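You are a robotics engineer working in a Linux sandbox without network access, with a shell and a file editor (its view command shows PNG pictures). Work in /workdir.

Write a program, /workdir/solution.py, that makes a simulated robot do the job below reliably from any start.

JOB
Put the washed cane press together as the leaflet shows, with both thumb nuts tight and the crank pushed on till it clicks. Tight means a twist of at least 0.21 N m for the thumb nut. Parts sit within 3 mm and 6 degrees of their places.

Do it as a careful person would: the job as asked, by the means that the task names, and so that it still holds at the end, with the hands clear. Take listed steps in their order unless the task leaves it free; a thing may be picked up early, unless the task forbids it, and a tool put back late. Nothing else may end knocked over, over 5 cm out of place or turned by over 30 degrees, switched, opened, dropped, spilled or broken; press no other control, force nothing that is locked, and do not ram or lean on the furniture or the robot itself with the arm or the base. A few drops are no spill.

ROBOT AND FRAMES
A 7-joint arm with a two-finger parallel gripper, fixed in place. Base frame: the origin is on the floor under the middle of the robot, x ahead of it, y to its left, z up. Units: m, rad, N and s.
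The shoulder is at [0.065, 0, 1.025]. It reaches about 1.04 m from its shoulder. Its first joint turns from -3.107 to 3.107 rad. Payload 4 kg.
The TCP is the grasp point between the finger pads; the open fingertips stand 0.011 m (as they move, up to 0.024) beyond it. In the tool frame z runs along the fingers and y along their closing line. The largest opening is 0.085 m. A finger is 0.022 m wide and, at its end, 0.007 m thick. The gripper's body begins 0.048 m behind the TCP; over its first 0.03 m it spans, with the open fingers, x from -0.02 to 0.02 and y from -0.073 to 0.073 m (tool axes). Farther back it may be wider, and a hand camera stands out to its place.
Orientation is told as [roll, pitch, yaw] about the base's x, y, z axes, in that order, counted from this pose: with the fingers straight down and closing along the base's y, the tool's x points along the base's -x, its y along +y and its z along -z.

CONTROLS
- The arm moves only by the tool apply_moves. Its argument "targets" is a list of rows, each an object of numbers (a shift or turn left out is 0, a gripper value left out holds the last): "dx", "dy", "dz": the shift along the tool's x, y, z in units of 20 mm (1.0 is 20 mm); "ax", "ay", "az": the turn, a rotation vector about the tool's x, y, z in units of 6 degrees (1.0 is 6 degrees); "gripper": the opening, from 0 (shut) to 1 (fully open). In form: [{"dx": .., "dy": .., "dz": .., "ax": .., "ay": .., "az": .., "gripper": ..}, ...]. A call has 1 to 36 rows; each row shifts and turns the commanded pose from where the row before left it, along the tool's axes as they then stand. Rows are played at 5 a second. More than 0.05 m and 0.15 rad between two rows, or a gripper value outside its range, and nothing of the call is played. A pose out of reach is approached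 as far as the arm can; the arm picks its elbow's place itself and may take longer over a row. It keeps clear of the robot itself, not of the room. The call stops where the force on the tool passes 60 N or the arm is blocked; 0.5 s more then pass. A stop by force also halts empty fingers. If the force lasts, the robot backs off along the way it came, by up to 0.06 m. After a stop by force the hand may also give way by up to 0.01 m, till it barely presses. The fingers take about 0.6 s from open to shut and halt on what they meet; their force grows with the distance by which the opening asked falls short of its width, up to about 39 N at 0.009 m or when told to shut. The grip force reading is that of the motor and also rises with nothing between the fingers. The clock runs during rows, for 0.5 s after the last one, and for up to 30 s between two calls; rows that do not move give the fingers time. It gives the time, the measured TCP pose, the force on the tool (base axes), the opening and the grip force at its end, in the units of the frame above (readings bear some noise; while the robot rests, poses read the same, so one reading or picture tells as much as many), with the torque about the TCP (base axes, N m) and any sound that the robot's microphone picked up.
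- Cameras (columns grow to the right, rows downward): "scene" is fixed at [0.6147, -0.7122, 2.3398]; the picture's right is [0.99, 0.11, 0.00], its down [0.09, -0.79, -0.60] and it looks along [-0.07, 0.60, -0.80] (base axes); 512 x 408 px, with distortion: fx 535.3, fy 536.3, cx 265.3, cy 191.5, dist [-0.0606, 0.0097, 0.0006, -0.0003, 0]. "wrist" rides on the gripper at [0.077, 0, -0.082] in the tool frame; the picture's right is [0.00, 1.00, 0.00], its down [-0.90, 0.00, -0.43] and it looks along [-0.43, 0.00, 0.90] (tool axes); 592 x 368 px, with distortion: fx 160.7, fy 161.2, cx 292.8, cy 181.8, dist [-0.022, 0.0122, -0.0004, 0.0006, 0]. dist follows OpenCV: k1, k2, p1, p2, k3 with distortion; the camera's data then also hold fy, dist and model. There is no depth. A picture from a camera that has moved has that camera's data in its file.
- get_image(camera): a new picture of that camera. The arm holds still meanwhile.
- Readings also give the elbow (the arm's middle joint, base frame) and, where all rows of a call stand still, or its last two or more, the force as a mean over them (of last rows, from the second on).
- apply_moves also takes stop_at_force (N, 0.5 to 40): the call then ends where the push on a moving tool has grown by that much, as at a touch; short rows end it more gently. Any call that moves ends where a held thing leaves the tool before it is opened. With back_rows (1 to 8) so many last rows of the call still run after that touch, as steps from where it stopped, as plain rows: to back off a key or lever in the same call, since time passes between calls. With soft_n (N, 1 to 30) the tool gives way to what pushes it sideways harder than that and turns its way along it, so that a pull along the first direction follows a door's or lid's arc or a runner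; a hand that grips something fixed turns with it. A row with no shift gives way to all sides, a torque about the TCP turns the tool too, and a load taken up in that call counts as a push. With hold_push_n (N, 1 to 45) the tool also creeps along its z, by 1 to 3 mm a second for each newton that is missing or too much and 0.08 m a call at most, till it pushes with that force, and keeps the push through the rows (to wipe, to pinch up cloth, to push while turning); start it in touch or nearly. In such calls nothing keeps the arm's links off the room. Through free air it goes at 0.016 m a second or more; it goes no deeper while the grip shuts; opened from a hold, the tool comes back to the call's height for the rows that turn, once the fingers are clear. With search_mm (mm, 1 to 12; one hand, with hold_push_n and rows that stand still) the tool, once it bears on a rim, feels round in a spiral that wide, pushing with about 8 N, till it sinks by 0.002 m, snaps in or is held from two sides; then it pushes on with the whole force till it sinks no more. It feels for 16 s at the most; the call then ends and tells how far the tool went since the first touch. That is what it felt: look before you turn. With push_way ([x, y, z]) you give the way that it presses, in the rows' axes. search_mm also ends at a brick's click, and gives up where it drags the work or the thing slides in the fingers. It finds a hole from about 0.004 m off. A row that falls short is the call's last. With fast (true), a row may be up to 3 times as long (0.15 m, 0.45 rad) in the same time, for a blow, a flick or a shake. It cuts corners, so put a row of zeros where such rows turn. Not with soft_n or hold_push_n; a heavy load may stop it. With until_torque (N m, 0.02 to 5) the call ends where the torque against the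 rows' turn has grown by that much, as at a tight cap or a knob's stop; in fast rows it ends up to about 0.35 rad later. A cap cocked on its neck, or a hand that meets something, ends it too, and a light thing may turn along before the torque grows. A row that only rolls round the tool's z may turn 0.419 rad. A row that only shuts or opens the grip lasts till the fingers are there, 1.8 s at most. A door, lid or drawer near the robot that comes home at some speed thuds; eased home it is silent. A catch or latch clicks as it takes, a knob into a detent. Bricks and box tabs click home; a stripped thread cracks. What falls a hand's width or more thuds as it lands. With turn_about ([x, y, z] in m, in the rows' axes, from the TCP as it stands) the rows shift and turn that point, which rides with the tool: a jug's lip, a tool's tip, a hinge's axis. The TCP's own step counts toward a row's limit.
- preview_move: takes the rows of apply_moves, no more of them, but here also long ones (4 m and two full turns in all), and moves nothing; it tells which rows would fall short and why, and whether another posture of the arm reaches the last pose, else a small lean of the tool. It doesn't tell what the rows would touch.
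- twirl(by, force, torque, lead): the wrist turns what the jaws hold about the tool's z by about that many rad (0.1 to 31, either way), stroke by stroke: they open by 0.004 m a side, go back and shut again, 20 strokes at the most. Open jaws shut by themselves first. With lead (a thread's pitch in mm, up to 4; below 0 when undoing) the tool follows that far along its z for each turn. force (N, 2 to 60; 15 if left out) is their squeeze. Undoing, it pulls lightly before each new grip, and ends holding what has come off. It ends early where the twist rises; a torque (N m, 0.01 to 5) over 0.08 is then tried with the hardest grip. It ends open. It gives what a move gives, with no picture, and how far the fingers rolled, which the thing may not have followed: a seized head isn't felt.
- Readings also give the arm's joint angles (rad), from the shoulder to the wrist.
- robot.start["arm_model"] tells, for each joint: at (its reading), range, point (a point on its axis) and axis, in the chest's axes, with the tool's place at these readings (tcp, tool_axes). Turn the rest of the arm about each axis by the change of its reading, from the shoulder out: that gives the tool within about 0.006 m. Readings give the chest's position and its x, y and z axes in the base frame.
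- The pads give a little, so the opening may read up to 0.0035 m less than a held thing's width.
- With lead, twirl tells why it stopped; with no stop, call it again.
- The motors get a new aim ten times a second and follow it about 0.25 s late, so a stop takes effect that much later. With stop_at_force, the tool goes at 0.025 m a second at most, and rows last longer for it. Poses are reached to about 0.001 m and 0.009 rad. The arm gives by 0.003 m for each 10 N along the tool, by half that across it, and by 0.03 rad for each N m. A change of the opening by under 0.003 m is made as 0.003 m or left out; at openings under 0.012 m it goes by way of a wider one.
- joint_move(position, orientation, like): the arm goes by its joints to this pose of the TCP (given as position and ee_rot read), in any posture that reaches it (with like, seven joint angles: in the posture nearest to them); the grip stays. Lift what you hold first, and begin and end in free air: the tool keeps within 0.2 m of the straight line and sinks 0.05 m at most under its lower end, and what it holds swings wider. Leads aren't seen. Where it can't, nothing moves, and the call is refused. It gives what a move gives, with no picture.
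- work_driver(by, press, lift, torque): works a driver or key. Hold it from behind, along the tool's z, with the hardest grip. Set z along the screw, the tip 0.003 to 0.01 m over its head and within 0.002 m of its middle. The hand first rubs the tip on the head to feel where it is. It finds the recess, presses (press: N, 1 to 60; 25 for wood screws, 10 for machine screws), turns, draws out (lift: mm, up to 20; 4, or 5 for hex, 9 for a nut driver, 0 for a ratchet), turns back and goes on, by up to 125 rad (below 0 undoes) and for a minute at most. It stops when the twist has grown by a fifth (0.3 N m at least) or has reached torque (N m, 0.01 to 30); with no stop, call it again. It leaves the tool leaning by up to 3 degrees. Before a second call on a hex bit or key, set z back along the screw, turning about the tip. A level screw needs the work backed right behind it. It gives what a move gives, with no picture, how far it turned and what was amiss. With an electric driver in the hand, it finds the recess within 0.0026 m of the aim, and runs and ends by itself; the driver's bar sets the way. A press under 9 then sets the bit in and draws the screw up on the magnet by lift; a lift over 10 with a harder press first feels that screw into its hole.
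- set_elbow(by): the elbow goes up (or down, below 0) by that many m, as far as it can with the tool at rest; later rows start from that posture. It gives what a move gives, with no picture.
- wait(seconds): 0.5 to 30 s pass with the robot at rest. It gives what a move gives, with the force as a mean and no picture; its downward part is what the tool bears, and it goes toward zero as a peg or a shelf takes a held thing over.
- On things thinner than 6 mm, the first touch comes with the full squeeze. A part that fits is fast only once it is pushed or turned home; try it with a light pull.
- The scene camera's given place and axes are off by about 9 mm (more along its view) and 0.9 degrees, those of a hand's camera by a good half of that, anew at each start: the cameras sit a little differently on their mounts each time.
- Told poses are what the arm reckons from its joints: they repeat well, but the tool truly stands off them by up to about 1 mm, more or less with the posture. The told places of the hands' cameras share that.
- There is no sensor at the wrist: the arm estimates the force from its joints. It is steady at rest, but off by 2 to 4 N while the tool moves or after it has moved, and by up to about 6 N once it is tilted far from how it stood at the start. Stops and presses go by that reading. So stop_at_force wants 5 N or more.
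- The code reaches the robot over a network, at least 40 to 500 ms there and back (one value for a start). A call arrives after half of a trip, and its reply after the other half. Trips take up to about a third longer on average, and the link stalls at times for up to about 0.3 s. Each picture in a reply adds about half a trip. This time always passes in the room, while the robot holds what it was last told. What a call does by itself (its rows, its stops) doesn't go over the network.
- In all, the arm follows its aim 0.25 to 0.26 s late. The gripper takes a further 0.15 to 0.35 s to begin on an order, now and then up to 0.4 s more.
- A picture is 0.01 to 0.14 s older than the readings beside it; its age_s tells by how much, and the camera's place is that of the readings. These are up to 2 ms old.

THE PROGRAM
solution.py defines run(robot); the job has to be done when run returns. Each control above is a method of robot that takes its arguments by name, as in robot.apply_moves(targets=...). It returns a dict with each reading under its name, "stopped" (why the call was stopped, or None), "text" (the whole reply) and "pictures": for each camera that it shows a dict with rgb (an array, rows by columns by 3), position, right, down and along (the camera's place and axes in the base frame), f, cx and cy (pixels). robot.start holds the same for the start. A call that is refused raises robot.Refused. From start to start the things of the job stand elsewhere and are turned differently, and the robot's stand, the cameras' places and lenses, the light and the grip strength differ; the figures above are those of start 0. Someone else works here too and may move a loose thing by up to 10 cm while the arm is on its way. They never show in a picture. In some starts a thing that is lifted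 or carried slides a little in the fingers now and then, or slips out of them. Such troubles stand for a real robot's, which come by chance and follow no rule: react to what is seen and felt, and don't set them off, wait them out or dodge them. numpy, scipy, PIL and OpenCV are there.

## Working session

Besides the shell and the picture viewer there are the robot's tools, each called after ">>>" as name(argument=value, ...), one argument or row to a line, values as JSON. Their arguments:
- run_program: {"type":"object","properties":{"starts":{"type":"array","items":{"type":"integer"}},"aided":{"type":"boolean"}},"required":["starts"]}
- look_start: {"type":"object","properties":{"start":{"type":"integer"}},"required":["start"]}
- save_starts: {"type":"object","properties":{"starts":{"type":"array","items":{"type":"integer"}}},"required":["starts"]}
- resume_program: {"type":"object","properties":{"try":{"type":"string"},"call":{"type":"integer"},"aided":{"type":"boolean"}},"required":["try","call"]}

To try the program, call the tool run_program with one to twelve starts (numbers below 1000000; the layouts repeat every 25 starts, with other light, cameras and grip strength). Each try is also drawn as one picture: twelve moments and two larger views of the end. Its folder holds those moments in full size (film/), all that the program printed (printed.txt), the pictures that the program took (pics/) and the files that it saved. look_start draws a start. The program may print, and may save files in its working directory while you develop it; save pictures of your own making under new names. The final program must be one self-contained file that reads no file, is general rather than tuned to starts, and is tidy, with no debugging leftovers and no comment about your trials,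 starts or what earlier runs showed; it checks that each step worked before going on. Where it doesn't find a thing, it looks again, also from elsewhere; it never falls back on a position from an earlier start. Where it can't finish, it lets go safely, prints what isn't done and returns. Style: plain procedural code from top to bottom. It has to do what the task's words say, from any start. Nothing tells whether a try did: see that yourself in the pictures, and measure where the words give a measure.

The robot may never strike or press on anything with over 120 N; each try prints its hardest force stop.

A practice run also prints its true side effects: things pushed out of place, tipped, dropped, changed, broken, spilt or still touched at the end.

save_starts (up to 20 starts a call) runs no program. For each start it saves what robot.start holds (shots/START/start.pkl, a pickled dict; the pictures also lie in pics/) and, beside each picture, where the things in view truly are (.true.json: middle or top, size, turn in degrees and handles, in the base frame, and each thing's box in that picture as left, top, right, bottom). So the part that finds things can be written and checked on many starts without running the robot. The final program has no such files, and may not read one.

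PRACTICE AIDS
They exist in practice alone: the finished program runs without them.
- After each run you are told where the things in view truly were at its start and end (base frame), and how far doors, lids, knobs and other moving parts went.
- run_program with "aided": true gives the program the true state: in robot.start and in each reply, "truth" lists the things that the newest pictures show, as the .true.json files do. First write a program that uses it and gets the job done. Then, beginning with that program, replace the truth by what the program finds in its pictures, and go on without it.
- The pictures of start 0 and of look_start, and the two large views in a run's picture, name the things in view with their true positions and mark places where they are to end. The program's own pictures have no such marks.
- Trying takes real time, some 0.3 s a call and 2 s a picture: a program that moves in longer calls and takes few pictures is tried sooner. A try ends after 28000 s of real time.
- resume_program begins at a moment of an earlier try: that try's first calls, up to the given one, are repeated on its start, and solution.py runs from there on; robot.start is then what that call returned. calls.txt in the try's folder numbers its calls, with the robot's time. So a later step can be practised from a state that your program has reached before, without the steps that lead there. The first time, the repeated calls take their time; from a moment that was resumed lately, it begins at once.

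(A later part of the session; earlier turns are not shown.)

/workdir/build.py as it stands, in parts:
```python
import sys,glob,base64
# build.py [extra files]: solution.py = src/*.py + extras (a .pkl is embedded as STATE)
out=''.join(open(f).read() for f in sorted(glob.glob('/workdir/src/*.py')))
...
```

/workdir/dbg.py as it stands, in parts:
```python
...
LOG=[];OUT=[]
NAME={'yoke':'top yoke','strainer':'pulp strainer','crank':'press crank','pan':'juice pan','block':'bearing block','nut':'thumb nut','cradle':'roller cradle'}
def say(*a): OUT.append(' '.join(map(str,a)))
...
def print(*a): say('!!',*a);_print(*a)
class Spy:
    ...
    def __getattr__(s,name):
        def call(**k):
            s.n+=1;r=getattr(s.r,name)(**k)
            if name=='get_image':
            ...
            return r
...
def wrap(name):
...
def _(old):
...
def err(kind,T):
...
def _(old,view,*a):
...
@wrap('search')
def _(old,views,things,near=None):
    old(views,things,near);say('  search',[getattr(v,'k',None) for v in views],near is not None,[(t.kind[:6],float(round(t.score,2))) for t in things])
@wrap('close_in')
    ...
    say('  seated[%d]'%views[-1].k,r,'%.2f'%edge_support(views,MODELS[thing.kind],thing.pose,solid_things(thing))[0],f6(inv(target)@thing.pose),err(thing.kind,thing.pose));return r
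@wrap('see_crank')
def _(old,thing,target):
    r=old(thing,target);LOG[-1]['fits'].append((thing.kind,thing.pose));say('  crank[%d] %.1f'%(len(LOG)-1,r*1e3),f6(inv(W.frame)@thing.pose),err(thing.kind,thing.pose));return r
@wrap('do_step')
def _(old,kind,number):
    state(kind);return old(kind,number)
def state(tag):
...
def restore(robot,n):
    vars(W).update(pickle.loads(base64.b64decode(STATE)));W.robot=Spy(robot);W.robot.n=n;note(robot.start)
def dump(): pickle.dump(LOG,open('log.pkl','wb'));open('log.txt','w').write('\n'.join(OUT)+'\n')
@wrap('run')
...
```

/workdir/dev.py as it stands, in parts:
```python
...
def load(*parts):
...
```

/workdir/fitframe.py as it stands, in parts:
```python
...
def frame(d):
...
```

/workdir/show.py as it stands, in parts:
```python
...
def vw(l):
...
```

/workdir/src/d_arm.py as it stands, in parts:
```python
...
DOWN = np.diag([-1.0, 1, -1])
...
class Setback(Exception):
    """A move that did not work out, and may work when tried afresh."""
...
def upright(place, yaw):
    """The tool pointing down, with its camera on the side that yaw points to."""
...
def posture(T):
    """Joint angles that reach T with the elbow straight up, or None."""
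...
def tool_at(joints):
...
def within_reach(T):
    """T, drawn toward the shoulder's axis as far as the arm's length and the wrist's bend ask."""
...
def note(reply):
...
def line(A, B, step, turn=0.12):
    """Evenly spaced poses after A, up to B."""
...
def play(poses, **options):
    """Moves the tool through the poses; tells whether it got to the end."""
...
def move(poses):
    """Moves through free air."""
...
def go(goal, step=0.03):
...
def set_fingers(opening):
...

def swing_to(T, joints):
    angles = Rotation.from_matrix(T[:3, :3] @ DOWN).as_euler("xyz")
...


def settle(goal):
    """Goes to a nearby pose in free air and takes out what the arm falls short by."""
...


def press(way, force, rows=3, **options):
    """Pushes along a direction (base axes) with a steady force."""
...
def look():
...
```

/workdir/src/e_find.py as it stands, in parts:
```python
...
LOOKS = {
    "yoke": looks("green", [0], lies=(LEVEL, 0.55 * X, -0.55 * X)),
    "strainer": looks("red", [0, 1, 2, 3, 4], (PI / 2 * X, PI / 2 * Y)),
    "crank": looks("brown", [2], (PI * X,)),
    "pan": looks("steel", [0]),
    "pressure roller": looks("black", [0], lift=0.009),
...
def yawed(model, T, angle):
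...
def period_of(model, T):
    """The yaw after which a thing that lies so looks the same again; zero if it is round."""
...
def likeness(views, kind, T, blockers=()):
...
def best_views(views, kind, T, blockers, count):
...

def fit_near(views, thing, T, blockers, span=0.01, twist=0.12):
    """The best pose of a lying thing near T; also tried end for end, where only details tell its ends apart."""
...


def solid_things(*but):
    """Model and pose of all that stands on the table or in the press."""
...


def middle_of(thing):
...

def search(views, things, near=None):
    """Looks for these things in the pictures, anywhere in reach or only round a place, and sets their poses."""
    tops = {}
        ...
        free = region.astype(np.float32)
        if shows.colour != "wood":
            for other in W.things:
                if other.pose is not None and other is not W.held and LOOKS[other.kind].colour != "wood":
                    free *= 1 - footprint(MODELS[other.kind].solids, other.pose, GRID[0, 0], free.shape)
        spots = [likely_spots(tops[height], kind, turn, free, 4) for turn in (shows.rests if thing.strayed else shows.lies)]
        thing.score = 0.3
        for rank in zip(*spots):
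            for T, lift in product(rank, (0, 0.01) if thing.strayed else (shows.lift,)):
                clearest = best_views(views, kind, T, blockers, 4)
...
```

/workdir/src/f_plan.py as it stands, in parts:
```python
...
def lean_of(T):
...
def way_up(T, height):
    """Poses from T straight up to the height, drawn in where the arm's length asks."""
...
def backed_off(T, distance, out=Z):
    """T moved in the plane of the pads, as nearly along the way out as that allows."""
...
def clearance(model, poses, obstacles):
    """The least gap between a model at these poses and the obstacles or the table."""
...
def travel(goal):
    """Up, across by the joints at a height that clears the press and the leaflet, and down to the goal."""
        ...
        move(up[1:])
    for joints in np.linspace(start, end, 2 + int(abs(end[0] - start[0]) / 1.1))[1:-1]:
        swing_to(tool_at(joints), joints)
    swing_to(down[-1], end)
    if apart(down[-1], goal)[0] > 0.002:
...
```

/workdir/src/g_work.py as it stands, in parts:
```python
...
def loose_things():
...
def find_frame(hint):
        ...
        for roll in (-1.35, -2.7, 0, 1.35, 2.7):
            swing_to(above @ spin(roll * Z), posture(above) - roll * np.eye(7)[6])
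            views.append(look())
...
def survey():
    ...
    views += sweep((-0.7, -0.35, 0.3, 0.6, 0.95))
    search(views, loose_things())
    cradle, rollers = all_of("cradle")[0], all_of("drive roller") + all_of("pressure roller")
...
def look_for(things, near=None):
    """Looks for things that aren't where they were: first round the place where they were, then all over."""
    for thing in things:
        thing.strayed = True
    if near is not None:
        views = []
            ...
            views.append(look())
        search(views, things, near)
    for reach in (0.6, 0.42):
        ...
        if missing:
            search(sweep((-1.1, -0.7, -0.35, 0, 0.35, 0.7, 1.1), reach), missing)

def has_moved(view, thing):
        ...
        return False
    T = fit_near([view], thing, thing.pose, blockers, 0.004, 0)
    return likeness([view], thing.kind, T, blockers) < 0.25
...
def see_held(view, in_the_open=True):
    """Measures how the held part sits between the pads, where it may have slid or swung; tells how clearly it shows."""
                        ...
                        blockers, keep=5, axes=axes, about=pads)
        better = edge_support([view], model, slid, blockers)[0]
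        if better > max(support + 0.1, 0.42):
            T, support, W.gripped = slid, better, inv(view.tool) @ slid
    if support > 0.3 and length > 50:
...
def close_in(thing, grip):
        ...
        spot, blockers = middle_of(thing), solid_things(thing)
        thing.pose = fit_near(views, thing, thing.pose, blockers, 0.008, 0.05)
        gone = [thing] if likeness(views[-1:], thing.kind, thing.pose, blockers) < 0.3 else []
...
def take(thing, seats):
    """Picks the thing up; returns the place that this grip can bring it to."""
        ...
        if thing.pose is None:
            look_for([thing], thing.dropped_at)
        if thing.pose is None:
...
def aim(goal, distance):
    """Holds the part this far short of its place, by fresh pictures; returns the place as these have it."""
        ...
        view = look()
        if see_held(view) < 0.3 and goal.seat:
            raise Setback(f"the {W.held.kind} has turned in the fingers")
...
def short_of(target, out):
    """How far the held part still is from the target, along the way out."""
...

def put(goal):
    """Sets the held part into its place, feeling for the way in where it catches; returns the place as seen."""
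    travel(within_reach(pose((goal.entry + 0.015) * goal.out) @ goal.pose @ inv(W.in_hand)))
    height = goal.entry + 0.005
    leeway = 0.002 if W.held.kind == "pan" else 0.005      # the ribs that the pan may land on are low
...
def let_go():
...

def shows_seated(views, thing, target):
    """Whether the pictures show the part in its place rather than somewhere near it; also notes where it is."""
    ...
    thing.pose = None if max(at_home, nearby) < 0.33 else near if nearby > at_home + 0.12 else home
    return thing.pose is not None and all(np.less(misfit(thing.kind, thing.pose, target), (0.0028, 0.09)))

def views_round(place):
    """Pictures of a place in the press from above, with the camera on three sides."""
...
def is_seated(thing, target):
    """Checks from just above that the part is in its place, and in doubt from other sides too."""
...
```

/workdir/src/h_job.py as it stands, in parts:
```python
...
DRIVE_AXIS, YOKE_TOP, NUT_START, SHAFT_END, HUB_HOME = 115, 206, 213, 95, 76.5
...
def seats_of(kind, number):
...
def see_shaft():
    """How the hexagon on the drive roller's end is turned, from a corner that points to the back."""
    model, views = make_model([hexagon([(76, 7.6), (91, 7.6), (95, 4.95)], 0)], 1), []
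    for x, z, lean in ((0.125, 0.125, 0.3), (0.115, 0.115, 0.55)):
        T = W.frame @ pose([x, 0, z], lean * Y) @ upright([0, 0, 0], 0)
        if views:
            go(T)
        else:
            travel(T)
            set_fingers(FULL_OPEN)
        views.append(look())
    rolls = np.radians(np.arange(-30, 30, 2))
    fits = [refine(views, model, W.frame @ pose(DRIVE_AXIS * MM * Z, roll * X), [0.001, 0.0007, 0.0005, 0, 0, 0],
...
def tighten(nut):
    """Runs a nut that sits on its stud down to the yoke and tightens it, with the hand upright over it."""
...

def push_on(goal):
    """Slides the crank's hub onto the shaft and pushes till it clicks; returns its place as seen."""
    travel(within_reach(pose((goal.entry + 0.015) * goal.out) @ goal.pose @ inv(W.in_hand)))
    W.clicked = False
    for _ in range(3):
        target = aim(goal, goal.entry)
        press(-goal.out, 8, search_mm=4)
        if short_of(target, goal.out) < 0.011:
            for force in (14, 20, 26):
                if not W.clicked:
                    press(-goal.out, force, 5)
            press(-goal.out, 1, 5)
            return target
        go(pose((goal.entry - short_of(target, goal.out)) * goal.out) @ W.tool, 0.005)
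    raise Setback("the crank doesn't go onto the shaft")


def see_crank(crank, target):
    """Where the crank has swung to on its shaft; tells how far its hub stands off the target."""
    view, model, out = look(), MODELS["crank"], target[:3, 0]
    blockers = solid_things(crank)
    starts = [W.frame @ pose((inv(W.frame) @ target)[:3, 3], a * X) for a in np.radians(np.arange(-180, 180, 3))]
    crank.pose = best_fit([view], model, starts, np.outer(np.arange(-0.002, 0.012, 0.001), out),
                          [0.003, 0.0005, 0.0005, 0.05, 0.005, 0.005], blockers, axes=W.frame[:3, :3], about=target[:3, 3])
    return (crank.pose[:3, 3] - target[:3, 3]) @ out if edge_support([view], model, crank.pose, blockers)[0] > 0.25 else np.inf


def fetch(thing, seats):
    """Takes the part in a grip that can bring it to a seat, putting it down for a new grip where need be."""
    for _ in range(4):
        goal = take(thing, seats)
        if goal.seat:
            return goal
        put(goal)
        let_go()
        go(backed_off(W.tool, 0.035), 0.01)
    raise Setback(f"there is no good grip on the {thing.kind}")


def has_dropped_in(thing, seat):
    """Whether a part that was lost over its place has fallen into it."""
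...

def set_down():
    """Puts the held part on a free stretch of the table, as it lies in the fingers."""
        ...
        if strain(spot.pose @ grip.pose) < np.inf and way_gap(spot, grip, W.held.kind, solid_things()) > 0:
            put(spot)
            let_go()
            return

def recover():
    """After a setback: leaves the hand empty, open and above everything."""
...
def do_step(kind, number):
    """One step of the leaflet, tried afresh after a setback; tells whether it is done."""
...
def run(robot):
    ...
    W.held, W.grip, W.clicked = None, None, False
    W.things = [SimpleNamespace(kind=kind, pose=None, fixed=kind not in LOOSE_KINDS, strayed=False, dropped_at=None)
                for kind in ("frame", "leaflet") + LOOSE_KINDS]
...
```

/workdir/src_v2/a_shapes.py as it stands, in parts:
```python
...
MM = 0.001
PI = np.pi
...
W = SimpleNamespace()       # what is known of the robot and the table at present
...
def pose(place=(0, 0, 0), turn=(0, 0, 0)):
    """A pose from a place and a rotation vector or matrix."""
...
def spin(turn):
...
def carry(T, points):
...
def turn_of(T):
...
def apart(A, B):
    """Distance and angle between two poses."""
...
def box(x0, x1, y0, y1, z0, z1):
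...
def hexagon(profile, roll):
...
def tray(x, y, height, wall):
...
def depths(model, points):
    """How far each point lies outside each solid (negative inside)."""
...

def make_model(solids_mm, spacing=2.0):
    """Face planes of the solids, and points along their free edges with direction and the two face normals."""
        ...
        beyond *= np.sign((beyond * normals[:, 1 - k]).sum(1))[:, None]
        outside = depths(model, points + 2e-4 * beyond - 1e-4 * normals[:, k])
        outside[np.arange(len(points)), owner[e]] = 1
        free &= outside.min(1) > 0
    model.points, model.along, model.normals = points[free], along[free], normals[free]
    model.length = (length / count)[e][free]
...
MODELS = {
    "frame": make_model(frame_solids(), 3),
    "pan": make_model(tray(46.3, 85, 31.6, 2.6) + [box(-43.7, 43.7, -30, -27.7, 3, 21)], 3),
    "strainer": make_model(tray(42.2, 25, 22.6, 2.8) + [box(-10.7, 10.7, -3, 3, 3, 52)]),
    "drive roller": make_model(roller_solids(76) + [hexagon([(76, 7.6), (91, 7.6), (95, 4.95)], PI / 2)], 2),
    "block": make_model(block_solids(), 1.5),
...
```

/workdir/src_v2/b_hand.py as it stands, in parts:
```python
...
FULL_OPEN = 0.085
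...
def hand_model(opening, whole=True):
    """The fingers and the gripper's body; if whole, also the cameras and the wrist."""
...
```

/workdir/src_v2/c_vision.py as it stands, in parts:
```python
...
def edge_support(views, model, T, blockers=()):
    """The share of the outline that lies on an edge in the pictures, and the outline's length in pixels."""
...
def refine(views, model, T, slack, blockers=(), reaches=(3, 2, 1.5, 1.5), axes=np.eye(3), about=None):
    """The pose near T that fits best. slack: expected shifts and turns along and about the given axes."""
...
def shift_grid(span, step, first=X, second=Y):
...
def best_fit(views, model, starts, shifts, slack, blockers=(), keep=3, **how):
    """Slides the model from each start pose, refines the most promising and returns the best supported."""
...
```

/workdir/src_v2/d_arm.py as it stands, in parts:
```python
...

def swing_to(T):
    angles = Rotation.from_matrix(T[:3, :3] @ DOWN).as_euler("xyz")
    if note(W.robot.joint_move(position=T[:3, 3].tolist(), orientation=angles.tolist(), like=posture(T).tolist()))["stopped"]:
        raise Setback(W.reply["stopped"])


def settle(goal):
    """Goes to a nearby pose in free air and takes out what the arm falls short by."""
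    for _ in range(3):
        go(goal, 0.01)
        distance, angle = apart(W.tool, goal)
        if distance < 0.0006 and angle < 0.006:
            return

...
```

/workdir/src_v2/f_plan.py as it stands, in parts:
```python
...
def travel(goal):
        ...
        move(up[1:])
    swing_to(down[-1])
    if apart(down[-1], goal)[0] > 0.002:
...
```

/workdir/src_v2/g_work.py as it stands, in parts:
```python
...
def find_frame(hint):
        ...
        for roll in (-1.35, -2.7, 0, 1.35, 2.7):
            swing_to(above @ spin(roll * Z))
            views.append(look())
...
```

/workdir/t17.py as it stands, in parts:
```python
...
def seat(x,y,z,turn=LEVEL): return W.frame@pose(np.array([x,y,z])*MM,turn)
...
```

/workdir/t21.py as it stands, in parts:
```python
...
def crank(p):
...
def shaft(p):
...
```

View /workdir/v/g1.png

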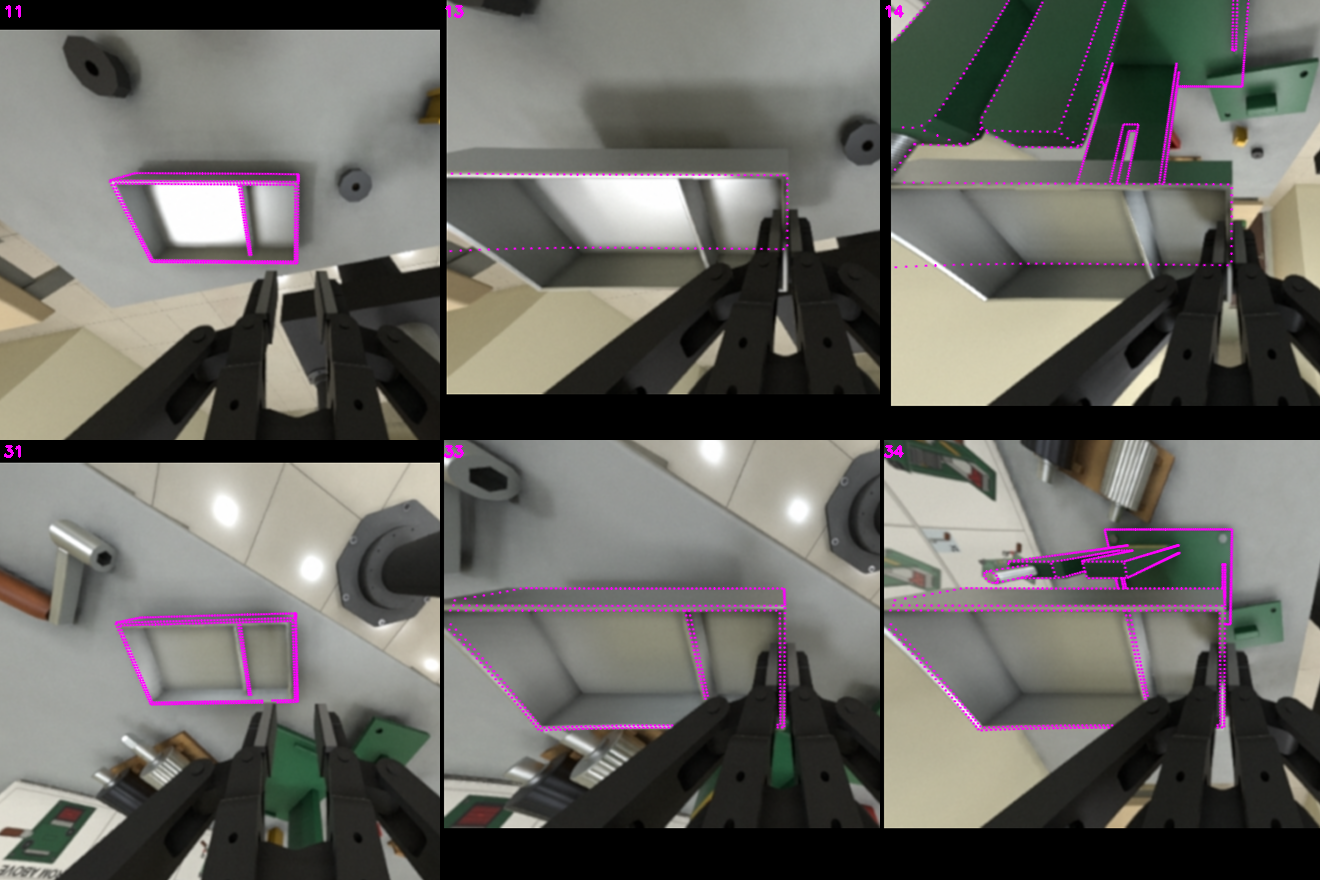

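```bash
cd /workdir; cat > t31.py <<'E'
from dev import *
vars(W).update(pickle.load(open('runs/022_start6/state_33.pkl','rb')))
L=pickle.load(open('runs/022_start6/log.pkl','rb'));l=L[17]
np.set_printoptions(suppress=True,precision=2)
goal=seats_of('pan',0)[0]
G=within_reach(pose((goal.entry + 0.015) * goal.out) @ goal.pose @ inv(l['held'][1]))
print(l['tool'][:3,3],posture(l['tool']),G[:3,3],posture(G))
for h in (.27,.3,.33):
    print(posture(way_up(l['tool'],W.table+h)[-1]),posture(way_up(G,W.table+h)[-1]))
print(posture(L[18]['tool']))
E
python t31.py; sed -n 8,16p runs/022_start6/log.txt | cut -c1-200
```

```text
[0.53 0.58 0.81] [ 0.75  1.3   0.    0.39 -0.34  1.4  -1.77] [0.45 0.24 0.99] [0.77 0.39 0.   1.6  0.34 1.17 1.45]
[ 0.75  1.03  0.    0.34 -0.34  1.69 -1.87] [0.77 0.37 0.   1.56 0.33 1.22 1.47]
[ 0.75  1.    0.    0.33 -0.34  1.74 -1.89] [0.77 0.35 0.   1.5  0.33 1.31 1.5 ]
[ 0.75  0.94  0.    0.34 -0.34  1.78 -1.9 ] [0.77 0.33 0.   1.42 0.32 1.39 1.53]
[1.19 0.85 0.   1.4  0.12 1.19 0.32]
  held[17] #68 0.60 moved [-0.3, 0.1, -1.0] [0.0, 0.2, -0.2] open 2.7 err[-3.0, 0.5, -1.9] tilt 1
!! Setback: it found no way there; nothing moved
  held[18] #74 0.60 moved [0.0, -0.1, -0.1] [0.0, -0.0, 0.0] open 2.7 err[2.2, -1.7, -1.9] tilt 2
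  held[19] #79 0.60 moved [-0.2, -0.0, 0.1] [0.1, -0.2, 0.1] open 2.7 err[1.8, -2.0, -2.2] tilt 2
  #82 apply_moves {'stop_at_force': 6} stopped in row 11: the force on the tool changed by as much as was ask [-0.8, 1.9, -0.6] {}
  held[20] #84 0.62 moved [-0.4, -0.1, -0.4] [-0.0, -0.6, 0.0] open 2.7 err[2.4, -2.5, -1.7] tilt 2
  put [0.6, -0.0, -0.9][0.2, -0.5, 0.1]
  plan pan ([0.0, -84.0, 22.0], [0.0, 1.0, 0.0], 'lean 0/0', True, '[0.0, -29.6, 12.0][-0.0, -0.0, 0.0]')
  close_in[21..22] True err[-0.5, 0.4, 0.6] tilt 0
```

```bash
cd /workdir; python - <<'E'
def sub(f,a,b,n=1):
    s=open(f).read();assert s.count(a)>=1,(f,a);open(f,'w').write(s.replace(a,b,n))
f='src/g_work.py'
sub(f,'''        better = edge_support([view], model, slid, blockers)[0]
        if better > max(support + 0.1, 0.42):
            T, support, W.gripped = slid, better, inv(view.tool) @ slid''','''        share, extent = edge_support([view], model, slid, blockers)
        if share > max(support + 0.1, 0.42) and share * extent > 1.15 * support * length:
            T, support, length, W.gripped = slid, share, extent, inv(view.tool) @ slid''')
f='src/a_shapes.py'
sub(f,'def make_model(solids_mm, spacing=2.0):','def make_model(solids_mm, spacing=2.0, creases=False):')
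sub(f,'''        outside = depths(model, points + 2e-4 * beyond - 1e-4 * normals[:, k])
        outside[np.arange(len(points)), owner[e]] = 1
        free &= outside.min(1) > 0
''','''        below, above = (depths(model, points + 2e-4 * beyond + h * normals[:, k]) for h in (-1e-4, 1e-4))
        below[np.arange(len(points)), owner[e]] = 1
        free &= (below.min(1) > 0) | (creases & (above.min(1) < 0))
''')
sub(f,'''[box(-43.7, 43.7, -30, -27.7, 3, 21)], 3)''','''[box(-43.7, 43.7, -30, -27.7, 3, 21)], 3, creases=True)''')
E
cat > t32.py <<'E'
from dev import *
from show import vw
import dev
rng=np.random.default_rng(0)
G=dev._g
base=tray(46.3, 85, 31.6, 2.6) + [box(-43.7, 43.7, -30, -27.7, 3, 21)]
Ms=[make_model(base,3),make_model(base,3,True)]
print([len(m.points) for m in Ms])
for f in sorted(glob.glob('runs/02[12]*/log.pkl')):
    L=pickle.load(open(f,'rb'))
    for k,l in enumerate(L[11:40],11):
        t=[t for t in l['truth'] if t['name']=='juice pan']
        if not t or norm(np.array(t[0]['centre'])-l['tool'][:3,3])>.2 or t[0]['tilt']>1: continue
        t=t[0];v=vw(l);out=[]
        for M in Ms:
            T=pose(t['centre'],np.radians(t['yaw'])*Z)@pose(-M.middle)
            T=max((T,yawed(M,T,PI),yawed(M,T,PI/2),yawed(M,T,-PI/2)),key=lambda T:edge_support([v],M,refine([v],M,T,[.002]*3+[.01]*3))[0])
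            P=refine([v],M,pose(rng.normal(0,.001,3))@T,[.005,.005,.005,.05,.05,.1])
            out.append('%.2f %s %.1f'%(edge_support([v],M,P)[0],((carry(P,M.middle)-t['centre'])@T[:3,:3]*1e3).round(1),np.degrees(lean_of(P@spin(PI*X)))))
        print(f[5:15],k,'held' if l['held'] else '',out)
        if k>16 and 'start4' not in f: break
E
python t32.py | awk 'NR%2==1'
```

```text
[622, 924]
021_start2 12  ['0.52 [1.7 1.5 0.1] 0.6', '0.62 [-1.3  1.8 -0.5] 0.4']
021_start2 14 held ['0.58 [-0.5  0.1 -0.1] 0.6', '0.51 [-0.7  0.8 -0.5] 0.8']
021_start2 16 held ['0.37 [ 1.  -1.3  0.7] 0.4', '0.42 [-1.8  1.1 -1.4] 0.7']
021_start3 11  ['0.64 [ 0.4 -0.4  0.5] 1.1', '0.62 [ 0.  -0.2  0. ] 0.7']
021_start3 13 held ['0.59 [-0.2  1.3 -0.1] 0.9', '0.57 [-0.8  0.2 -1.2] 0.2']
021_start3 15 held ['0.59 [-0.6  2.4 -2.4] 1.4', '0.41 [-0.9 -1.7 -0.2] 2.4']
021_start3 17  ['0.43 [-0.5  0.3  0.3] 0.8', '0.44 [ 0.3  0.3 -0.4] 0.7']
022_start4 12  ['0.64 [-1.1  0.5 -0.8] 0.4', '0.59 [-1.1  0.4 -0.7] 0.4']
022_start4 29  ['0.51 [ 0.4 -0.8  0.9] 0.6', '0.49 [-0.3 -0.5  0.6] 0.8']
022_start4 31  ['0.52 [-0.9 -0.1 -0.5] 1.2', '0.53 [-1.1 -0.2 -0.6] 1.3']
022_start4 33 held ['0.52 [ 0.   0.2 -0.6] 0.2', '0.50 [ 0.   0.2 -0.6] 0.3']
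022_start5 11  ['0.70 [ 2.2  0.6 -4.1] 4.6', '0.71 [ 0.2  0.5 -0. ] 0.3']
022_start5 13 held ['0.74 [ 0.7  0.2 -0.2] 0.9', '0.68 [ 0.7  0.1 -0.1] 1.0']
022_start5 15 held ['0.66 [0.  0.2 1.3] 0.4', '0.63 [ 0.5  0.1 -1.5] 0.2']
022_start5 17  ['0.51 [-0.  -0.5 -0.4] 0.4', '0.40 [ 2.3 -0.4 -0. ] 0.7']
022_start6 12  ['0.71 [ 1.5 -0.3  1.9] 1.4', '0.68 [-0.5  0.5 -0.2] 0.3']
022_start6 16  ['0.65 [ 2.   0.6 -2.3] 1.6', '0.58 [-0.7 -0.   0.6] 0.7']
022_start7 11  ['0.52 [-1.2  0.8 -1.5] 2.1', '0.51 [-1.5 -0.4 -2.1] 0.4']
022_start7 15  ['0.52 [-1.1  0.3 -2.1] 0.3', '0.47 [-1.2  0.4 -2. ] 0.7']
022_start7 17 held ['0.33 [ 1.1 -2.   0.1] 1.3', '0.22 [ 1.1 -4.1 -0.3] 0.9']
```

```bash
cd /workdir; cp src_v2/a_shapes.py src/a_shapes.py; python - <<'E'
def sub(f,a,b,n=1):
    s=open(f).read();assert s.count(a)>=1,(f,a);open(f,'w').write(s.replace(a,b,n))
f='src/g_work.py'
sub(f,"if see_held(view) < 0.3 and goal.seat:","if see_held(view) < 0.2 and goal.seat:")
sub(f,'''    for thing in things:
        thing.strayed = True
''','')
sub(f,"search(views, things, near)","search(views, things, True, near)")
sub(f,"reach), missing)","reach), missing, True)")
sub(f,"search(views, loose_things())","search(views, loose_things(), False)")
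sub(f,"T = fit_near([view], thing, thing.pose, blockers, 0.004, 0)","T = fit_near([view], thing.kind, thing.pose, blockers, thing.askew, 0.004, 0)")
sub(f,"thing.pose = fit_near(views, thing, thing.pose, blockers, 0.008, 0.05)","thing.pose = fit_near(views, thing.kind, thing.pose, blockers, thing.askew, 0.008, 0.05)")
sub(f,'''def shows_seated(''','''def park(goal):
    """Lays the held part on the table and backs off."""
    thing = W.held
    put(goal)
    let_go()
    thing.pose, thing.askew = goal.pose, False
    go(backed_off(W.tool, 0.035), 0.01)


def shows_seated(''')
f='src/h_job.py'
sub(f,'''        put(goal)
        let_go()
        go(backed_off(W.tool, 0.035), 0.01)
    raise''','''        park(goal)
    raise''')
sub(f,'''            put(spot)
            let_go()
''','''            park(spot)
''')
sub(f,'strayed=False','askew=False')
f='src/e_find.py'
s=open(f).read()
i,j=s.index('def fit_near('),s.index('def solid_things(')
s=s[:i]+'''def fit_near(views, kind, T, blockers, askew, span=0.01, twist=0.12):
    """The best pose of a lying thing near T; also tried end for end, where only details tell its ends apart.
    One that is askew may lie on something else, at any height and tilt."""
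    model = MODELS[kind]
    period = period_of(model, T)
    starts = [yawed(model, T, a + b) for a in {0, -twist, twist} for b in np.arange(0, period - 0.1, PI)] or [T]
    rise = 0.005 if askew else 0.003 if kind == "yoke" or LOOKS[kind].lift else 0.0007
    tilt = 0.1 if askew else 0.05 if kind == "yoke" else 0
    return best_fit(views, model, starts, shift_grid(span, 0.0015), [0.005, 0.005, rise, tilt, tilt, 0.15 * (period > 0)], blockers)


'''+s[j:]
s=s.replace('''def search(views, things, near=None):
    """Looks for these things in the pictures, anywhere in reach or only round a place, and sets their poses."""''','''def search(views, things, strayed, near=None):
    """Looks for these things in the pictures, anywhere in reach or only round a place, and sets their poses.
    Things that have strayed may have tipped over or landed on something."""''')
s=s.replace("(shows.rests if thing.strayed else shows.lies)","(shows.rests if strayed else shows.lies)")
i=s.index("            for T, lift in product(rank")
s=s[:i]+'''            for T, (lift, askew) in product(rank, [(0, False), (0.01, True)] if strayed else [(shows.lift, False)]):
                clearest = best_views(views, kind, T, blockers, 4)
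                T = fit_near(clearest, kind, pose(lift * Z) @ T, blockers, askew)
                score = likeness(clearest, kind, T, blockers) - 0.05 * askew
                if score > thing.score:
                    thing.score, thing.pose, thing.askew = score, T, askew
            if thing.score > 0.45:
                break
'''
open(f,'w').write(s)
f='src/f_plan.py'
sub(f,'''    for joints in np.linspace(start, end, 2 + int(abs(end[0] - start[0]) / 1.1))[1:-1]:
        swing_to(tool_at(joints), joints)
    swing_to(down[-1], end)''','''    swing_to(down[-1])''')
f='src/d_arm.py'
s=open(f).read()
i,j=s.index('def swing_to('),s.index('def settle(')
s=s[:i]+'''def swing_to(T):
    """Goes to T by the joints; where the robot finds no way of its own, row by row along the same arc."""
    angles, joints = Rotation.from_matrix(T[:3, :3] @ DOWN).as_euler("xyz"), posture(T)
    try:
        if note(W.robot.joint_move(position=T[:3, 3].tolist(), orientation=angles.tolist(), like=joints.tolist()))["stopped"]:
            raise Setback(W.reply["stopped"])
    except W.robot.Refused:
        way = [W.tool] + [tool_at(q) for q in np.linspace(W.reply["joint angles"], joints, 12)[1:-1]] + [T]
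        move([step for A, B in zip(way, way[1:]) for step in line(A, B, 0.03)])
        go(T)


'''+s[j:]
open(f,'w').write(s)
sub('src/g_work.py',"swing_to(above @ spin(roll * Z), posture(above) - roll * np.eye(7)[6])","swing_to(above @ spin(roll * Z))")
f='dbg.py'
sub(f,'''def _(old,views,things,near=None):
    old(views,things,near);''','''def _(old,views,things,strayed,near=None):
    old(views,things,strayed,near);''')
sub(f,"(t.kind[:6],float(round(t.score,2)))","(t.kind[:6]+'*'*t.askew,float(round(t.score,2)))")
sub(f,"s.n+=1;r=getattr(s.r,name)(**k)","""s.n+=1
            try: r=getattr(s.r,name)(**k)
            except s.Refused as e:
                s.n-=1;say('!! refused',name,e,np.round(W.reply['joint angles'],2),np.round(k.get('like',0),2));raise""")
E
python build.py dbg.py
```

```text
(no output)
```

>>> run_program(
  starts=[8,9,10,11],
  aided=true,
)

```text
start 8: the program ran to its end; ended at 1141 s after 536 calls; force stops 0; side effects: none; picture: runs/023_start8/film.png
truly, at the start (base frame, m): juice pan middle [0.372, 0.398, 0.756], turned 137.0 degrees; pulp strainer middle [0.605, 0.57, 0.766], turned -61.0 degrees; drive roller middle [0.684, 0.134, 0.773], turned 89.0 degrees; bearing block middle [0.574, -0.075, 0.758], turned 161.0 degrees; bearing block middle [0.295, 0.476, 0.758], turned 7.0 degrees; pressure roller middle [0.758, 0.194, 0.773], turned 40.0 degrees; top yoke middle [0.37, 0.702, 0.77], turned -76.0 degrees; thumb nut middle [0.381, 0.237, 0.749], turned -127.0 degrees; thumb nut middle [0.246, 0.337, 0.749], turned -61.0 degrees; press crank middle [0.73, -0.05, 0.753], turned 47.0 degrees
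truly, at the end (base frame, m): juice pan middle [0.509, 0.296, 0.768], turned -45.0 degrees; pulp strainer middle [0.47, 0.256, 0.782], turned -45.0 degrees; drive roller middle [0.539, 0.309, 0.855], turned -135.0 degrees; bearing block middle [0.569, 0.279, 0.881], turned -45.0 degrees; pressure roller middle [0.53, 0.319, 0.908], turned -135.0 degrees; top yoke middle [0.531, 0.319, 0.945], turned 135.0 degrees; thumb nut middle [0.472, 0.337, 0.955], turned -124.0 degrees; thumb nut middle [0.589, 0.299, 0.955], turned -113.0 degrees; press crank middle [0.62, 0.231, 0.814], turned 45.0 degrees; roller cradle middle [0.716, 0.17, 0.749], turned -59.0 degrees; leaflet middle [0.915, 0.346, 0.873], turned -52.0 degrees
Setback: the pan left the fingers
Setback: the strainer left the fingers
Setback: the nut left the fingers
The press is put together.

start 9: the program ran to its end; ended at 1309 s after 561 calls; force stops 0; side effects: none; picture: runs/023_start9/film.png
truly, at the start (base frame, m): juice pan middle [0.329, 0.416, 0.756], turned 116.0 degrees; pulp strainer middle [0.637, 0.454, 0.766], turned -43.0 degrees; drive roller middle [0.608, 0.224, 0.773], turned 109.0 degrees; bearing block middle [0.207, 0.465, 0.758], turned -160.0 degrees; bearing block middle [0.42, 0.109, 0.758], turned 115.0 degrees; pressure roller middle [0.656, 0.306, 0.773], turned 60.0 degrees; top yoke middle [0.119, 0.711, 0.767], turned 130.0 degrees; thumb nut middle [0.32, 0.17, 0.749], turned 73.0 degrees; thumb nut middle [0.516, 0.556, 0.749], turned -157.0 degrees; press crank middle [0.724, 0.053, 0.753], turned 50.0 degrees
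truly, at the end (base frame, m): juice pan middle [0.475, 0.331, 0.768], turned -44.0 degrees; pulp strainer middle [0.436, 0.291, 0.782], turned -45.0 degrees; drive roller middle [0.504, 0.344, 0.855], turned -135.0 degrees; bearing block middle [0.534, 0.315, 0.881], turned 135.0 degrees; pressure roller middle [0.495, 0.354, 0.908], turned 45.0 degrees; top yoke middle [0.496, 0.353, 0.945], turned -45.0 degrees; thumb nut middle [0.436, 0.373, 0.955], turned 64.0 degrees; thumb nut middle [0.554, 0.334, 0.955], turned -178.0 degrees; press crank middle [0.586, 0.267, 0.814], turned 45.0 degrees; roller cradle middle [0.626, 0.269, 0.749], turned -39.0 degrees; leaflet middle [0.932, 0.339, 0.873], turned -41.0 degrees
Setback: the strainer left the fingers
Setback: the block left the fingers
Setback: the block left the fingers
The press is put together.

start 10: the program ran to its end; ended at 1003 s after 437 calls; force stops 0; side effects: none; picture: runs/023_start10/film.png
truly, at the start (base frame, m): juice pan middle [0.485, 0.486, 0.756], turned 89.0 degrees; pulp strainer middle [0.253, 0.367, 0.766], turned -165.0 degrees; drive roller middle [0.644, 0.181, 0.773], turned 116.0 degrees; bearing block middle [0.433, 0.168, 0.758], turned -56.0 degrees; bearing block middle [0.296, 0.267, 0.758], turned 2.0 degrees; pressure roller middle [0.681, 0.268, 0.773], turned 68.0 degrees; top yoke middle [0.219, 0.548, 0.766], turned 73.0 degrees; thumb nut middle [0.421, 0.649, 0.749], turned -163.0 degrees; thumb nut middle [0.119, 0.408, 0.749], turned 172.0 degrees; press crank middle [0.737, -0.038, 0.753], turned 8.0 degrees; yoke rest middle [0.293, 0.569, 0.752], turned -45.0 degrees
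truly, at the end (base frame, m): juice pan middle [0.511, 0.297, 0.768], turned -45.0 degrees; pulp strainer middle [0.472, 0.257, 0.782], turned 135.0 degrees; drive roller middle [0.539, 0.309, 0.855], turned -135.0 degrees; bearing block middle [0.569, 0.279, 0.881], turned -45.0 degrees; pressure roller middle [0.53, 0.319, 0.908], turned -135.0 degrees; top yoke middle [0.53, 0.318, 0.945], turned -44.0 degrees; thumb nut middle [0.472, 0.337, 0.955], turned 164.0 degrees; thumb nut middle [0.589, 0.299, 0.955], turned 87.0 degrees; press crank middle [0.619, 0.23, 0.814], turned 45.0 degrees; roller cradle middle [0.656, 0.228, 0.749], turned -31.0 degrees; leaflet middle [0.863, 0.405, 0.873], turned -42.0 degrees
The press is put together.

start 11: the program ran to its end; ended at 1068 s after 426 calls; force stops 0; side effects: none; picture: runs/023_start11/film.png
truly, at the start (base frame, m): juice pan middle [0.305, 0.249, 0.756], turned -152.0 degrees; pulp strainer middle [0.418, 0.389, 0.766], turned 46.0 degrees; drive roller middle [0.569, 0.116, 0.773], turned 69.0 degrees; bearing block middle [0.153, 0.508, 0.758], turned 97.0 degrees; bearing block middle [0.368, 0.126, 0.758], turned -84.0 degrees; pressure roller middle [0.658, 0.148, 0.773], turned 20.0 degrees; top yoke middle [0.208, 0.672, 0.767], turned -74.0 degrees; thumb nut middle [0.352, 0.441, 0.749], turned 85.0 degrees; thumb nut middle [0.46, 0.555, 0.749], turned 102.0 degrees; press crank middle [0.788, -0.012, 0.753], turned 37.0 degrees
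truly, at the end (base frame, m): juice pan middle [0.509, 0.298, 0.768], turned -45.0 degrees; pulp strainer middle [0.47, 0.259, 0.782], turned -45.0 degrees; drive roller middle [0.539, 0.309, 0.855], turned -135.0 degrees; bearing block middle [0.569, 0.28, 0.881], turned -45.0 degrees; pressure roller middle [0.531, 0.319, 0.908], turned 45.0 degrees; top yoke middle [0.53, 0.319, 0.945], turned 135.0 degrees; thumb nut middle [0.472, 0.337, 0.955], turned 56.0 degrees; thumb nut middle [0.589, 0.299, 0.955], turned 54.0 degrees; press crank middle [0.62, 0.231, 0.814], turned 45.0 degrees; roller cradle middle [0.61, 0.138, 0.749], turned -78.0 degrees; leaflet middle [0.885, 0.246, 0.873], turned -43.0 degrees
The press is put together.
```

```bash
cd /workdir; python rep.py 023
```

```text
## 023_start10
== block 152 t 255.9
  held[37] #188 0.28 moved [0.0, 0.0, 0.0] [0.0, 0.0, 0.0] open 22.9 err[0.2, -0.4, -0.2] tilt 0
== block 192 t 312.6
  held[44] #226 0.38 moved [0.0, -0.1, 0.1] [-0.0, -0.1, -0.0] open 22.9 err[0.5, -1.0, 0.4] tilt 0
== crank 389 t 933.6
  held[80] #427 0.61 WIDE [0.6, 0.4, 2.7] [-1.1, -1.7, 1.0] open 26.0 err[-0.1, -1.1, -0.2] tilt 92
  crank[81] 0.9 [75.6, -0.1, 115.2][-88.9, 0.0, -0.1] err[0.4, -0.8, 0.2] tilt 90
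!! The press is put together.
== end 437 t 1003.0
## 023_start11
== crank 380 t 993.5
  crank[81] 1.0 [76.3, -0.1, 115.2][-87.3, 0.0, -0.1] err[-0.4, -0.2, 0.3] tilt 90
!! The press is put together.
== end 426 t 1068.3
## 023_start8
  search [1 2 3 4 5 6 7 8 9 10] False [yoke 0.59 strain 0.57 crank 0.64 pan 0.59 pressu 0.54 drive  0.53 block 0.52 block 0.43 nut 0.72 nut 0.74 cradle 0.61 yoke r 0.61]
== pan 33 t 70.4
  #50 apply_moves {} stopped in row 8: the held thing left the tool; the commanded pose is  [-1.3, 1.4, -0.5] {'heard': 'thud'}
!! Setback: the pan left the fingers
  search [14 15] True [pan 0.57]
== strainer 105 t 202.2
  #121 apply_moves {} stopped in row 5: the held thing left the tool; the commanded pose is  [-1.1, 1.1, -2.1] {}
!! Setback: the strainer left the fingers
  search [25 26] True [strain 0.62]
== block 210 t 349.8
  seated[47] False 0.67 [1.1, -4.9, 0.8][0.0, 1.1, 0.9] err[1.8, -4.4, 1.3] tilt 0
== block 263 t 426.5
  held[56] #296 0.33 moved [-0.0, -0.1, -0.0] [-0.0, -0.0, 0.0] open 22.7 err[-0.6, -0.1, 1.0] tilt 1
== nut 415 t 804.9
  #435 apply_moves {} stopped in row 4: the held thing left the tool; the commanded pose is  [0.4, 0.4, -1.8] {}
!! Setback: the nut left the fingers
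  search [82 83] True [nut 0.62]
  #480 apply_moves {'hold_push_n': 8, 'search_mm': 4} stopped in row 3: it sank and bears again, or is held from two sides;  [0.0, 0.4, -0.6] {'the tool went since the first touch': [-0.0007, -0.0001,
== crank 491 t 1075.0
  crank[98] 0.9 [76.6, -0.6, 115.1][-87.3, 0.0, -0.1] err[0.8, -0.1, 0.5] tilt 90
!! The press is put together.
== end 536 t 1140.7
## 023_start9
== pan 33 t 77.5
  moved[11] block err[-0.6, -0.6, 0.2] tilt 0
  search [12 13] True [block 0.6]
  close_in[11..13] False err[0.2, -1.9, -1.2] tilt 0
== strainer 87 t 196.3
  #103 apply_moves {} stopped in row 5: the held thing left the tool; the commanded pose is  [0.0, -1.1, 0.0] {}
!! Setback: the strainer left the fingers
  search [23 24] True [strain 0.69]
== block 192 t 363.9
  search [41 42] True [block 0.65]
  close_in[39..42] False err[-1.3, -0.6, 0.1] tilt 0
  held[46] #237 0.59 moved [0.4, 0.1, 2.1] [-0.0, 0.0, -0.1] open 22.7 err[-0.7, -0.8, -2.7] tilt 0
== block 254 t 461.7
  #275 joint_move {} the held thing left the tool; the commanded pose is now the measured o [2.9, -1.0, 1.0] {'heard': 'thud'}
!! Setback: the block left the fingers
  search [53 54] True [block 0.52]
  plan block None
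  plan block ([0.0, 0.0, 18.0], [0.0, 1.0, 0.0], 'lean 42/48', False, '[-248.2, -97.1, -0.1][0.1, -0.0, 75.0]')
  #306 apply_moves {} stopped in row 7: the held thing left the tool; the commanded pose is  [0.2, 0.0, -1.1] {'heard': 'thud'}
!! Setback: the block left the fingers
  search [58 59] True [block 0.53]
== crank 517 t 1242.2
  crank[102] 1.2 [75.6, -0.1, 115.2][-84.6, 0.1, 0.0] err[-1.4, -0.5, 0.1] tilt 90
!! The press is put together.
== end 561 t 1309.0
```

```bash
cd /workdir; python - <<'E'
def sub(f,a,b,n=1):
    s=open(f).read();assert s.count(a)>=1,(f,a);open(f,'w').write(s.replace(a,b,n))
f='src/h_job.py'
s=open(f).read()
i,j=s.index('def push_on('),s.index('def set_down(')
s=s[:i]+'''def push_on(goal):
    """Slides the crank's hub onto the shaft and pushes till it clicks."""
    travel(within_reach(pose((goal.entry + 0.015) * goal.out) @ goal.pose @ inv(W.in_hand)))
    W.clicked = False
    for _ in range(3):
        target = aim(goal, goal.entry)
        press(-goal.out, 8, search_mm=4)
        if W.clicked or short_of(target, goal.out) < 0.011:
            for force in (14, 20, 26):
                if not W.clicked:
                    press(-goal.out, force, 5)
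            press(-goal.out, 1, 5)
            return
        go(pose((goal.entry - short_of(target, goal.out)) * goal.out) @ W.tool, 0.005)
    raise Setback("the crank doesn't go onto the shaft")


def beside_shaft(x, z):
    """A tool pose on the crank side (mm in the frame), leaning clear of the press, with the camera outside."""
    return W.frame @ pose([x * MM, 0, z * MM], 0.3 * Y) @ upright([0, 0, 0], 0)


def see_crank(crank):
    """How far the crank's hub stands off its place on the shaft, and by what angle the crank is off hanging
    straight down; None if it isn't on the shaft."""
    view, model, blockers = look(), MODELS["crank"], solid_things(crank)
    hanging = W.frame @ pose([HUB_HOME * MM, 0, DRIVE_AXIS * MM], -PI / 2 * X)
    starts = [hanging @ spin(a * X) for a in np.radians(np.arange(-180, 180, 3))]
    T = best_fit([view], model, starts, np.outer(np.arange(-0.002, 0.016, 0.001), hanging[:3, 0]),
                 [0.003, 0.0005, 0.0005, 0.05, 0.005, 0.005], blockers, axes=W.frame[:3, :3], about=hanging[:3, 3])
    crank.pose, crank.lost_at = T if likeness([view], "crank", T, blockers) > 0.25 else None, hanging[:3, 3]
    return None if crank.pose is None else ((inv(hanging) @ T)[0, 3], turn_of(inv(hanging) @ T)[0])


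def push_home(standoff):
    """Pushes the hub on with the shut fingertips."""
    set_fingers(0)
    start = beside_shaft(HUB_HOME + 28 + 20 + standoff / MM, DRIVE_AXIS + 12)
    go(start, 0.01)
    for force in (12, 22, 32, 42):
        if force == 12 or not W.clicked:
            press(-W.frame[:3, 0], force, 10)
    go(start, 0.01)


def set_straight(crank):
    """Brings the handle to the lowest point between the fingers, without squeezing it."""
    down = beside_shaft(HUB_HOME + 76, DRIVE_AXIS - 82 + 12)
    if posture(down) is not None and clearance(hand_model(FULL_OPEN), way_up(down, W.table + 0.2), solid_things(crank)) > 0.003:
        set_fingers(FULL_OPEN)
        go(pose(0.06 * Z) @ down)
        if play(line(W.tool, down, 0.01), stop_at_force=10):
            set_fingers(0.027)
            set_fingers(0.05)
        go(pose(0.06 * Z) @ down)


def fit_crank(crank):
    """Puts the crank on, unless it already hangs there; tells whether it has clicked home."""
    outside = beside_shaft(HUB_HOME + 65, DRIVE_AXIS + 45)
    seen = None
    if was_last_near(crank, outside[:3, 3], 0.08):
        travel(outside)
        seen = see_crank(crank)
    if seen is None:
        push_on(fetch(crank, seats_of("crank", 0)))
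        let_go()
        go(W.tool @ pose(-0.04 * Z), 0.01)
        seen = see_crank(crank)
    if seen is not None and (seen[0] > 0.0025 or not W.clicked):
        travel(outside)
        push_home(seen[0])
        go(outside)
        set_fingers(0.05)
        seen = see_crank(crank)
    if seen is not None and abs(seen[1]) > 0.04:
        travel(outside)
        set_straight(crank)
        go(outside)
        seen = see_crank(crank)
    return seen is not None and seen[0] < (0.003 if W.clicked else 0.0015)


def fetch(thing, seats):
    """Takes the part in a grip that can bring it to a seat, putting it down for a new grip where need be."""
    for _ in range(4):
        goal = take(thing, seats)
        if goal.seat:
            return goal
        park(goal)
    raise Setback(f"there is no good grip on the {thing.kind}")


def was_last_near(thing, place, distance):
    """Whether the part was last seen, or was lost, over this place and off the table."""
    last = thing.lost_at if thing.pose is None else middle_of(thing)
    return last is not None and norm((last - place)[:2]) < distance and last[2] > W.table + 0.022


def is_there_already(thing, seat):
    """Whether a part that was left or lost over its place is in it after all; a nut may be at any height on its stud."""
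    middle = carry(seat.pose, MODELS[thing.kind].middle)
    if not was_last_near(thing, middle, 0.02):
        return False
    views = views_round(middle)
    return any(shows_seated(views, thing, pose(-depth * Z) @ seat.pose) for depth in ((0, 0.0035, 0.007) if thing.kind == "nut" else (0,)))


def fit_part(thing, number):
    """Brings one part into its place; tells whether it sits there."""
    if thing.kind == "crank":
        return fit_crank(thing)
    seats = seats_of(thing.kind, number)
    target = seats[0].pose
    if not is_there_already(thing, seats[0]):
        target = put(fetch(thing, seats))
        let_go()
    if thing.kind == "nut":
        return tighten(thing) and is_seated(thing, pose((YOKE_TOP - NUT_START) * MM * Z) @ target)
    go(backed_off(W.tool, 0.035), 0.01)
    return is_seated(thing, target)


'''+s[j:]
s=s.replace('''    for x, z, lean in ((0.125, 0.125, 0.3), (0.115, 0.115, 0.55)):
        T = W.frame @ pose([x, 0, z], lean * Y) @ upright([0, 0, 0], 0)
        if views:
            go(T)
        else:
            travel(T)
            set_fingers(FULL_OPEN)
        views.append(look())
''','''    travel(beside_shaft(125, 125))
    set_fingers(FULL_OPEN)
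    views = [look()]
    go(beside_shaft(115, 115, 0.55))
    views.append(look())
''').replace("model, views = make_model([hexagon([(76, 7.6), (91, 7.6), (95, 4.95)], 0)], 1), []","model = make_model([hexagon([(76, 7.6), (91, 7.6), (95, 4.95)], 0)], 1)")
s=s.replace("def beside_shaft(x, z):","def beside_shaft(x, z, lean=0.3):").replace("z * MM], 0.3 * Y) @ upright","z * MM], lean * Y) @ upright")
open(f,'w').write(s)
import glob
for f in glob.glob('src/*.py'):
    s=open(f).read();open(f,'w').write(s.replace('dropped_at','lost_at'))
f='src/g_work.py'
sub(f,'''    return thing.pose is not None and all(''','''    thing.lost_at, thing.askew = carry(target, model.middle), True
    return thing.pose is not None and all(''')
f='src/e_find.py'
sub(f,'''        if shows.colour != "wood":
            for other in W.things:
                if other.pose is not None and other is not W.held and LOOKS[other.kind].colour != "wood":
                    free *=''','''        for other in W.things:
            colours = (shows.colour, LOOKS[other.kind].colour)
            if other.pose is not None and other is not W.held and (colours[0] == colours[1] if strayed else "wood" not in colours):
                free *=''')
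sub(f,"                if score > thing.score:","                if score > thing.score and not (strayed and clearance(MODELS[kind], [T], blockers) < -0.005):")
f='dbg.py'
s=open(f).read()
i,j=s.index("@wrap('see_crank')"),s.index("@wrap('do_step')")
s=s[:i]+'''@wrap('see_crank')
def _(old,thing):
    r=old(thing)
    if r is None: say('  crank[%d] none'%(len(LOG)-1));return r
    LOG[-1]['fits'].append((thing.kind,thing.pose));say('  crank[%d] %.1f mm %.1f deg'%(len(LOG)-1,r[0]*1e3,np.degrees(r[1])),err(thing.kind,thing.pose));return r
'''+s[j:]
s=s.replace("W.robot=Spy(robot);W.robot.n=n;note(robot.start)","W.robot=Spy(robot);W.robot.n=n;note(robot.start)\n    for t in W.things: t.lost_at=getattr(t,'lost_at',None);t.askew=getattr(t,'askew',False)")
open(f,'w').write(s)
E
grep -n "free \*=" -B4 -A2 src/e_find.py; ls runs/023_start9/; cat > ex13.py <<'E'
_push_on=push_on
def push_on(goal):
    travel(within_reach(pose((goal.entry + 0.015) * goal.out) @ goal.pose @ inv(W.in_hand)))
    W.clicked = False
    target=aim(goal,goal.entry)
    play(line(W.tool,pose(-(goal.entry-.008)*goal.out)@W.tool,.001),stop_at_force=6)
    say('short',short_of(target,goal.out))
def run(robot):
  try:
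    restore(robot,517)
    print(do_step('crank',0));recover()
  finally: dump()
E
python build.py runs/023_start9/state_517.pkl dbg.py ex13.py
```

```text
153-        free = region.astype(np.float32)
154-        for other in W.things:
155-            colours = (shows.colour, LOOKS[other.kind].colour)
156-            if other.pose is not None and other is not W.held and (colours[0] == colours[1] if strayed else "wood" not in colours):
157:                free *= 1 - footprint(MODELS[other.kind].solids, other.pose, GRID[0, 0], free.shape)
158-        spots = [likely_spots(tops[height], kind, turn, free, 4) for turn in (shows.rests if strayed else shows.lies)]
159-        thing.score = 0.3
calls.txt
film
film.png
log.pkl
log.txt
pics
printed.txt
solution.py
state_150.pkl
state_192.pkl
state_254.pkl
state_33.pkl
state_358.pkl
state_394.pkl
state_431.pkl
state_472.pkl
state_517.pkl
state_561.pkl
state_87.pkl
```

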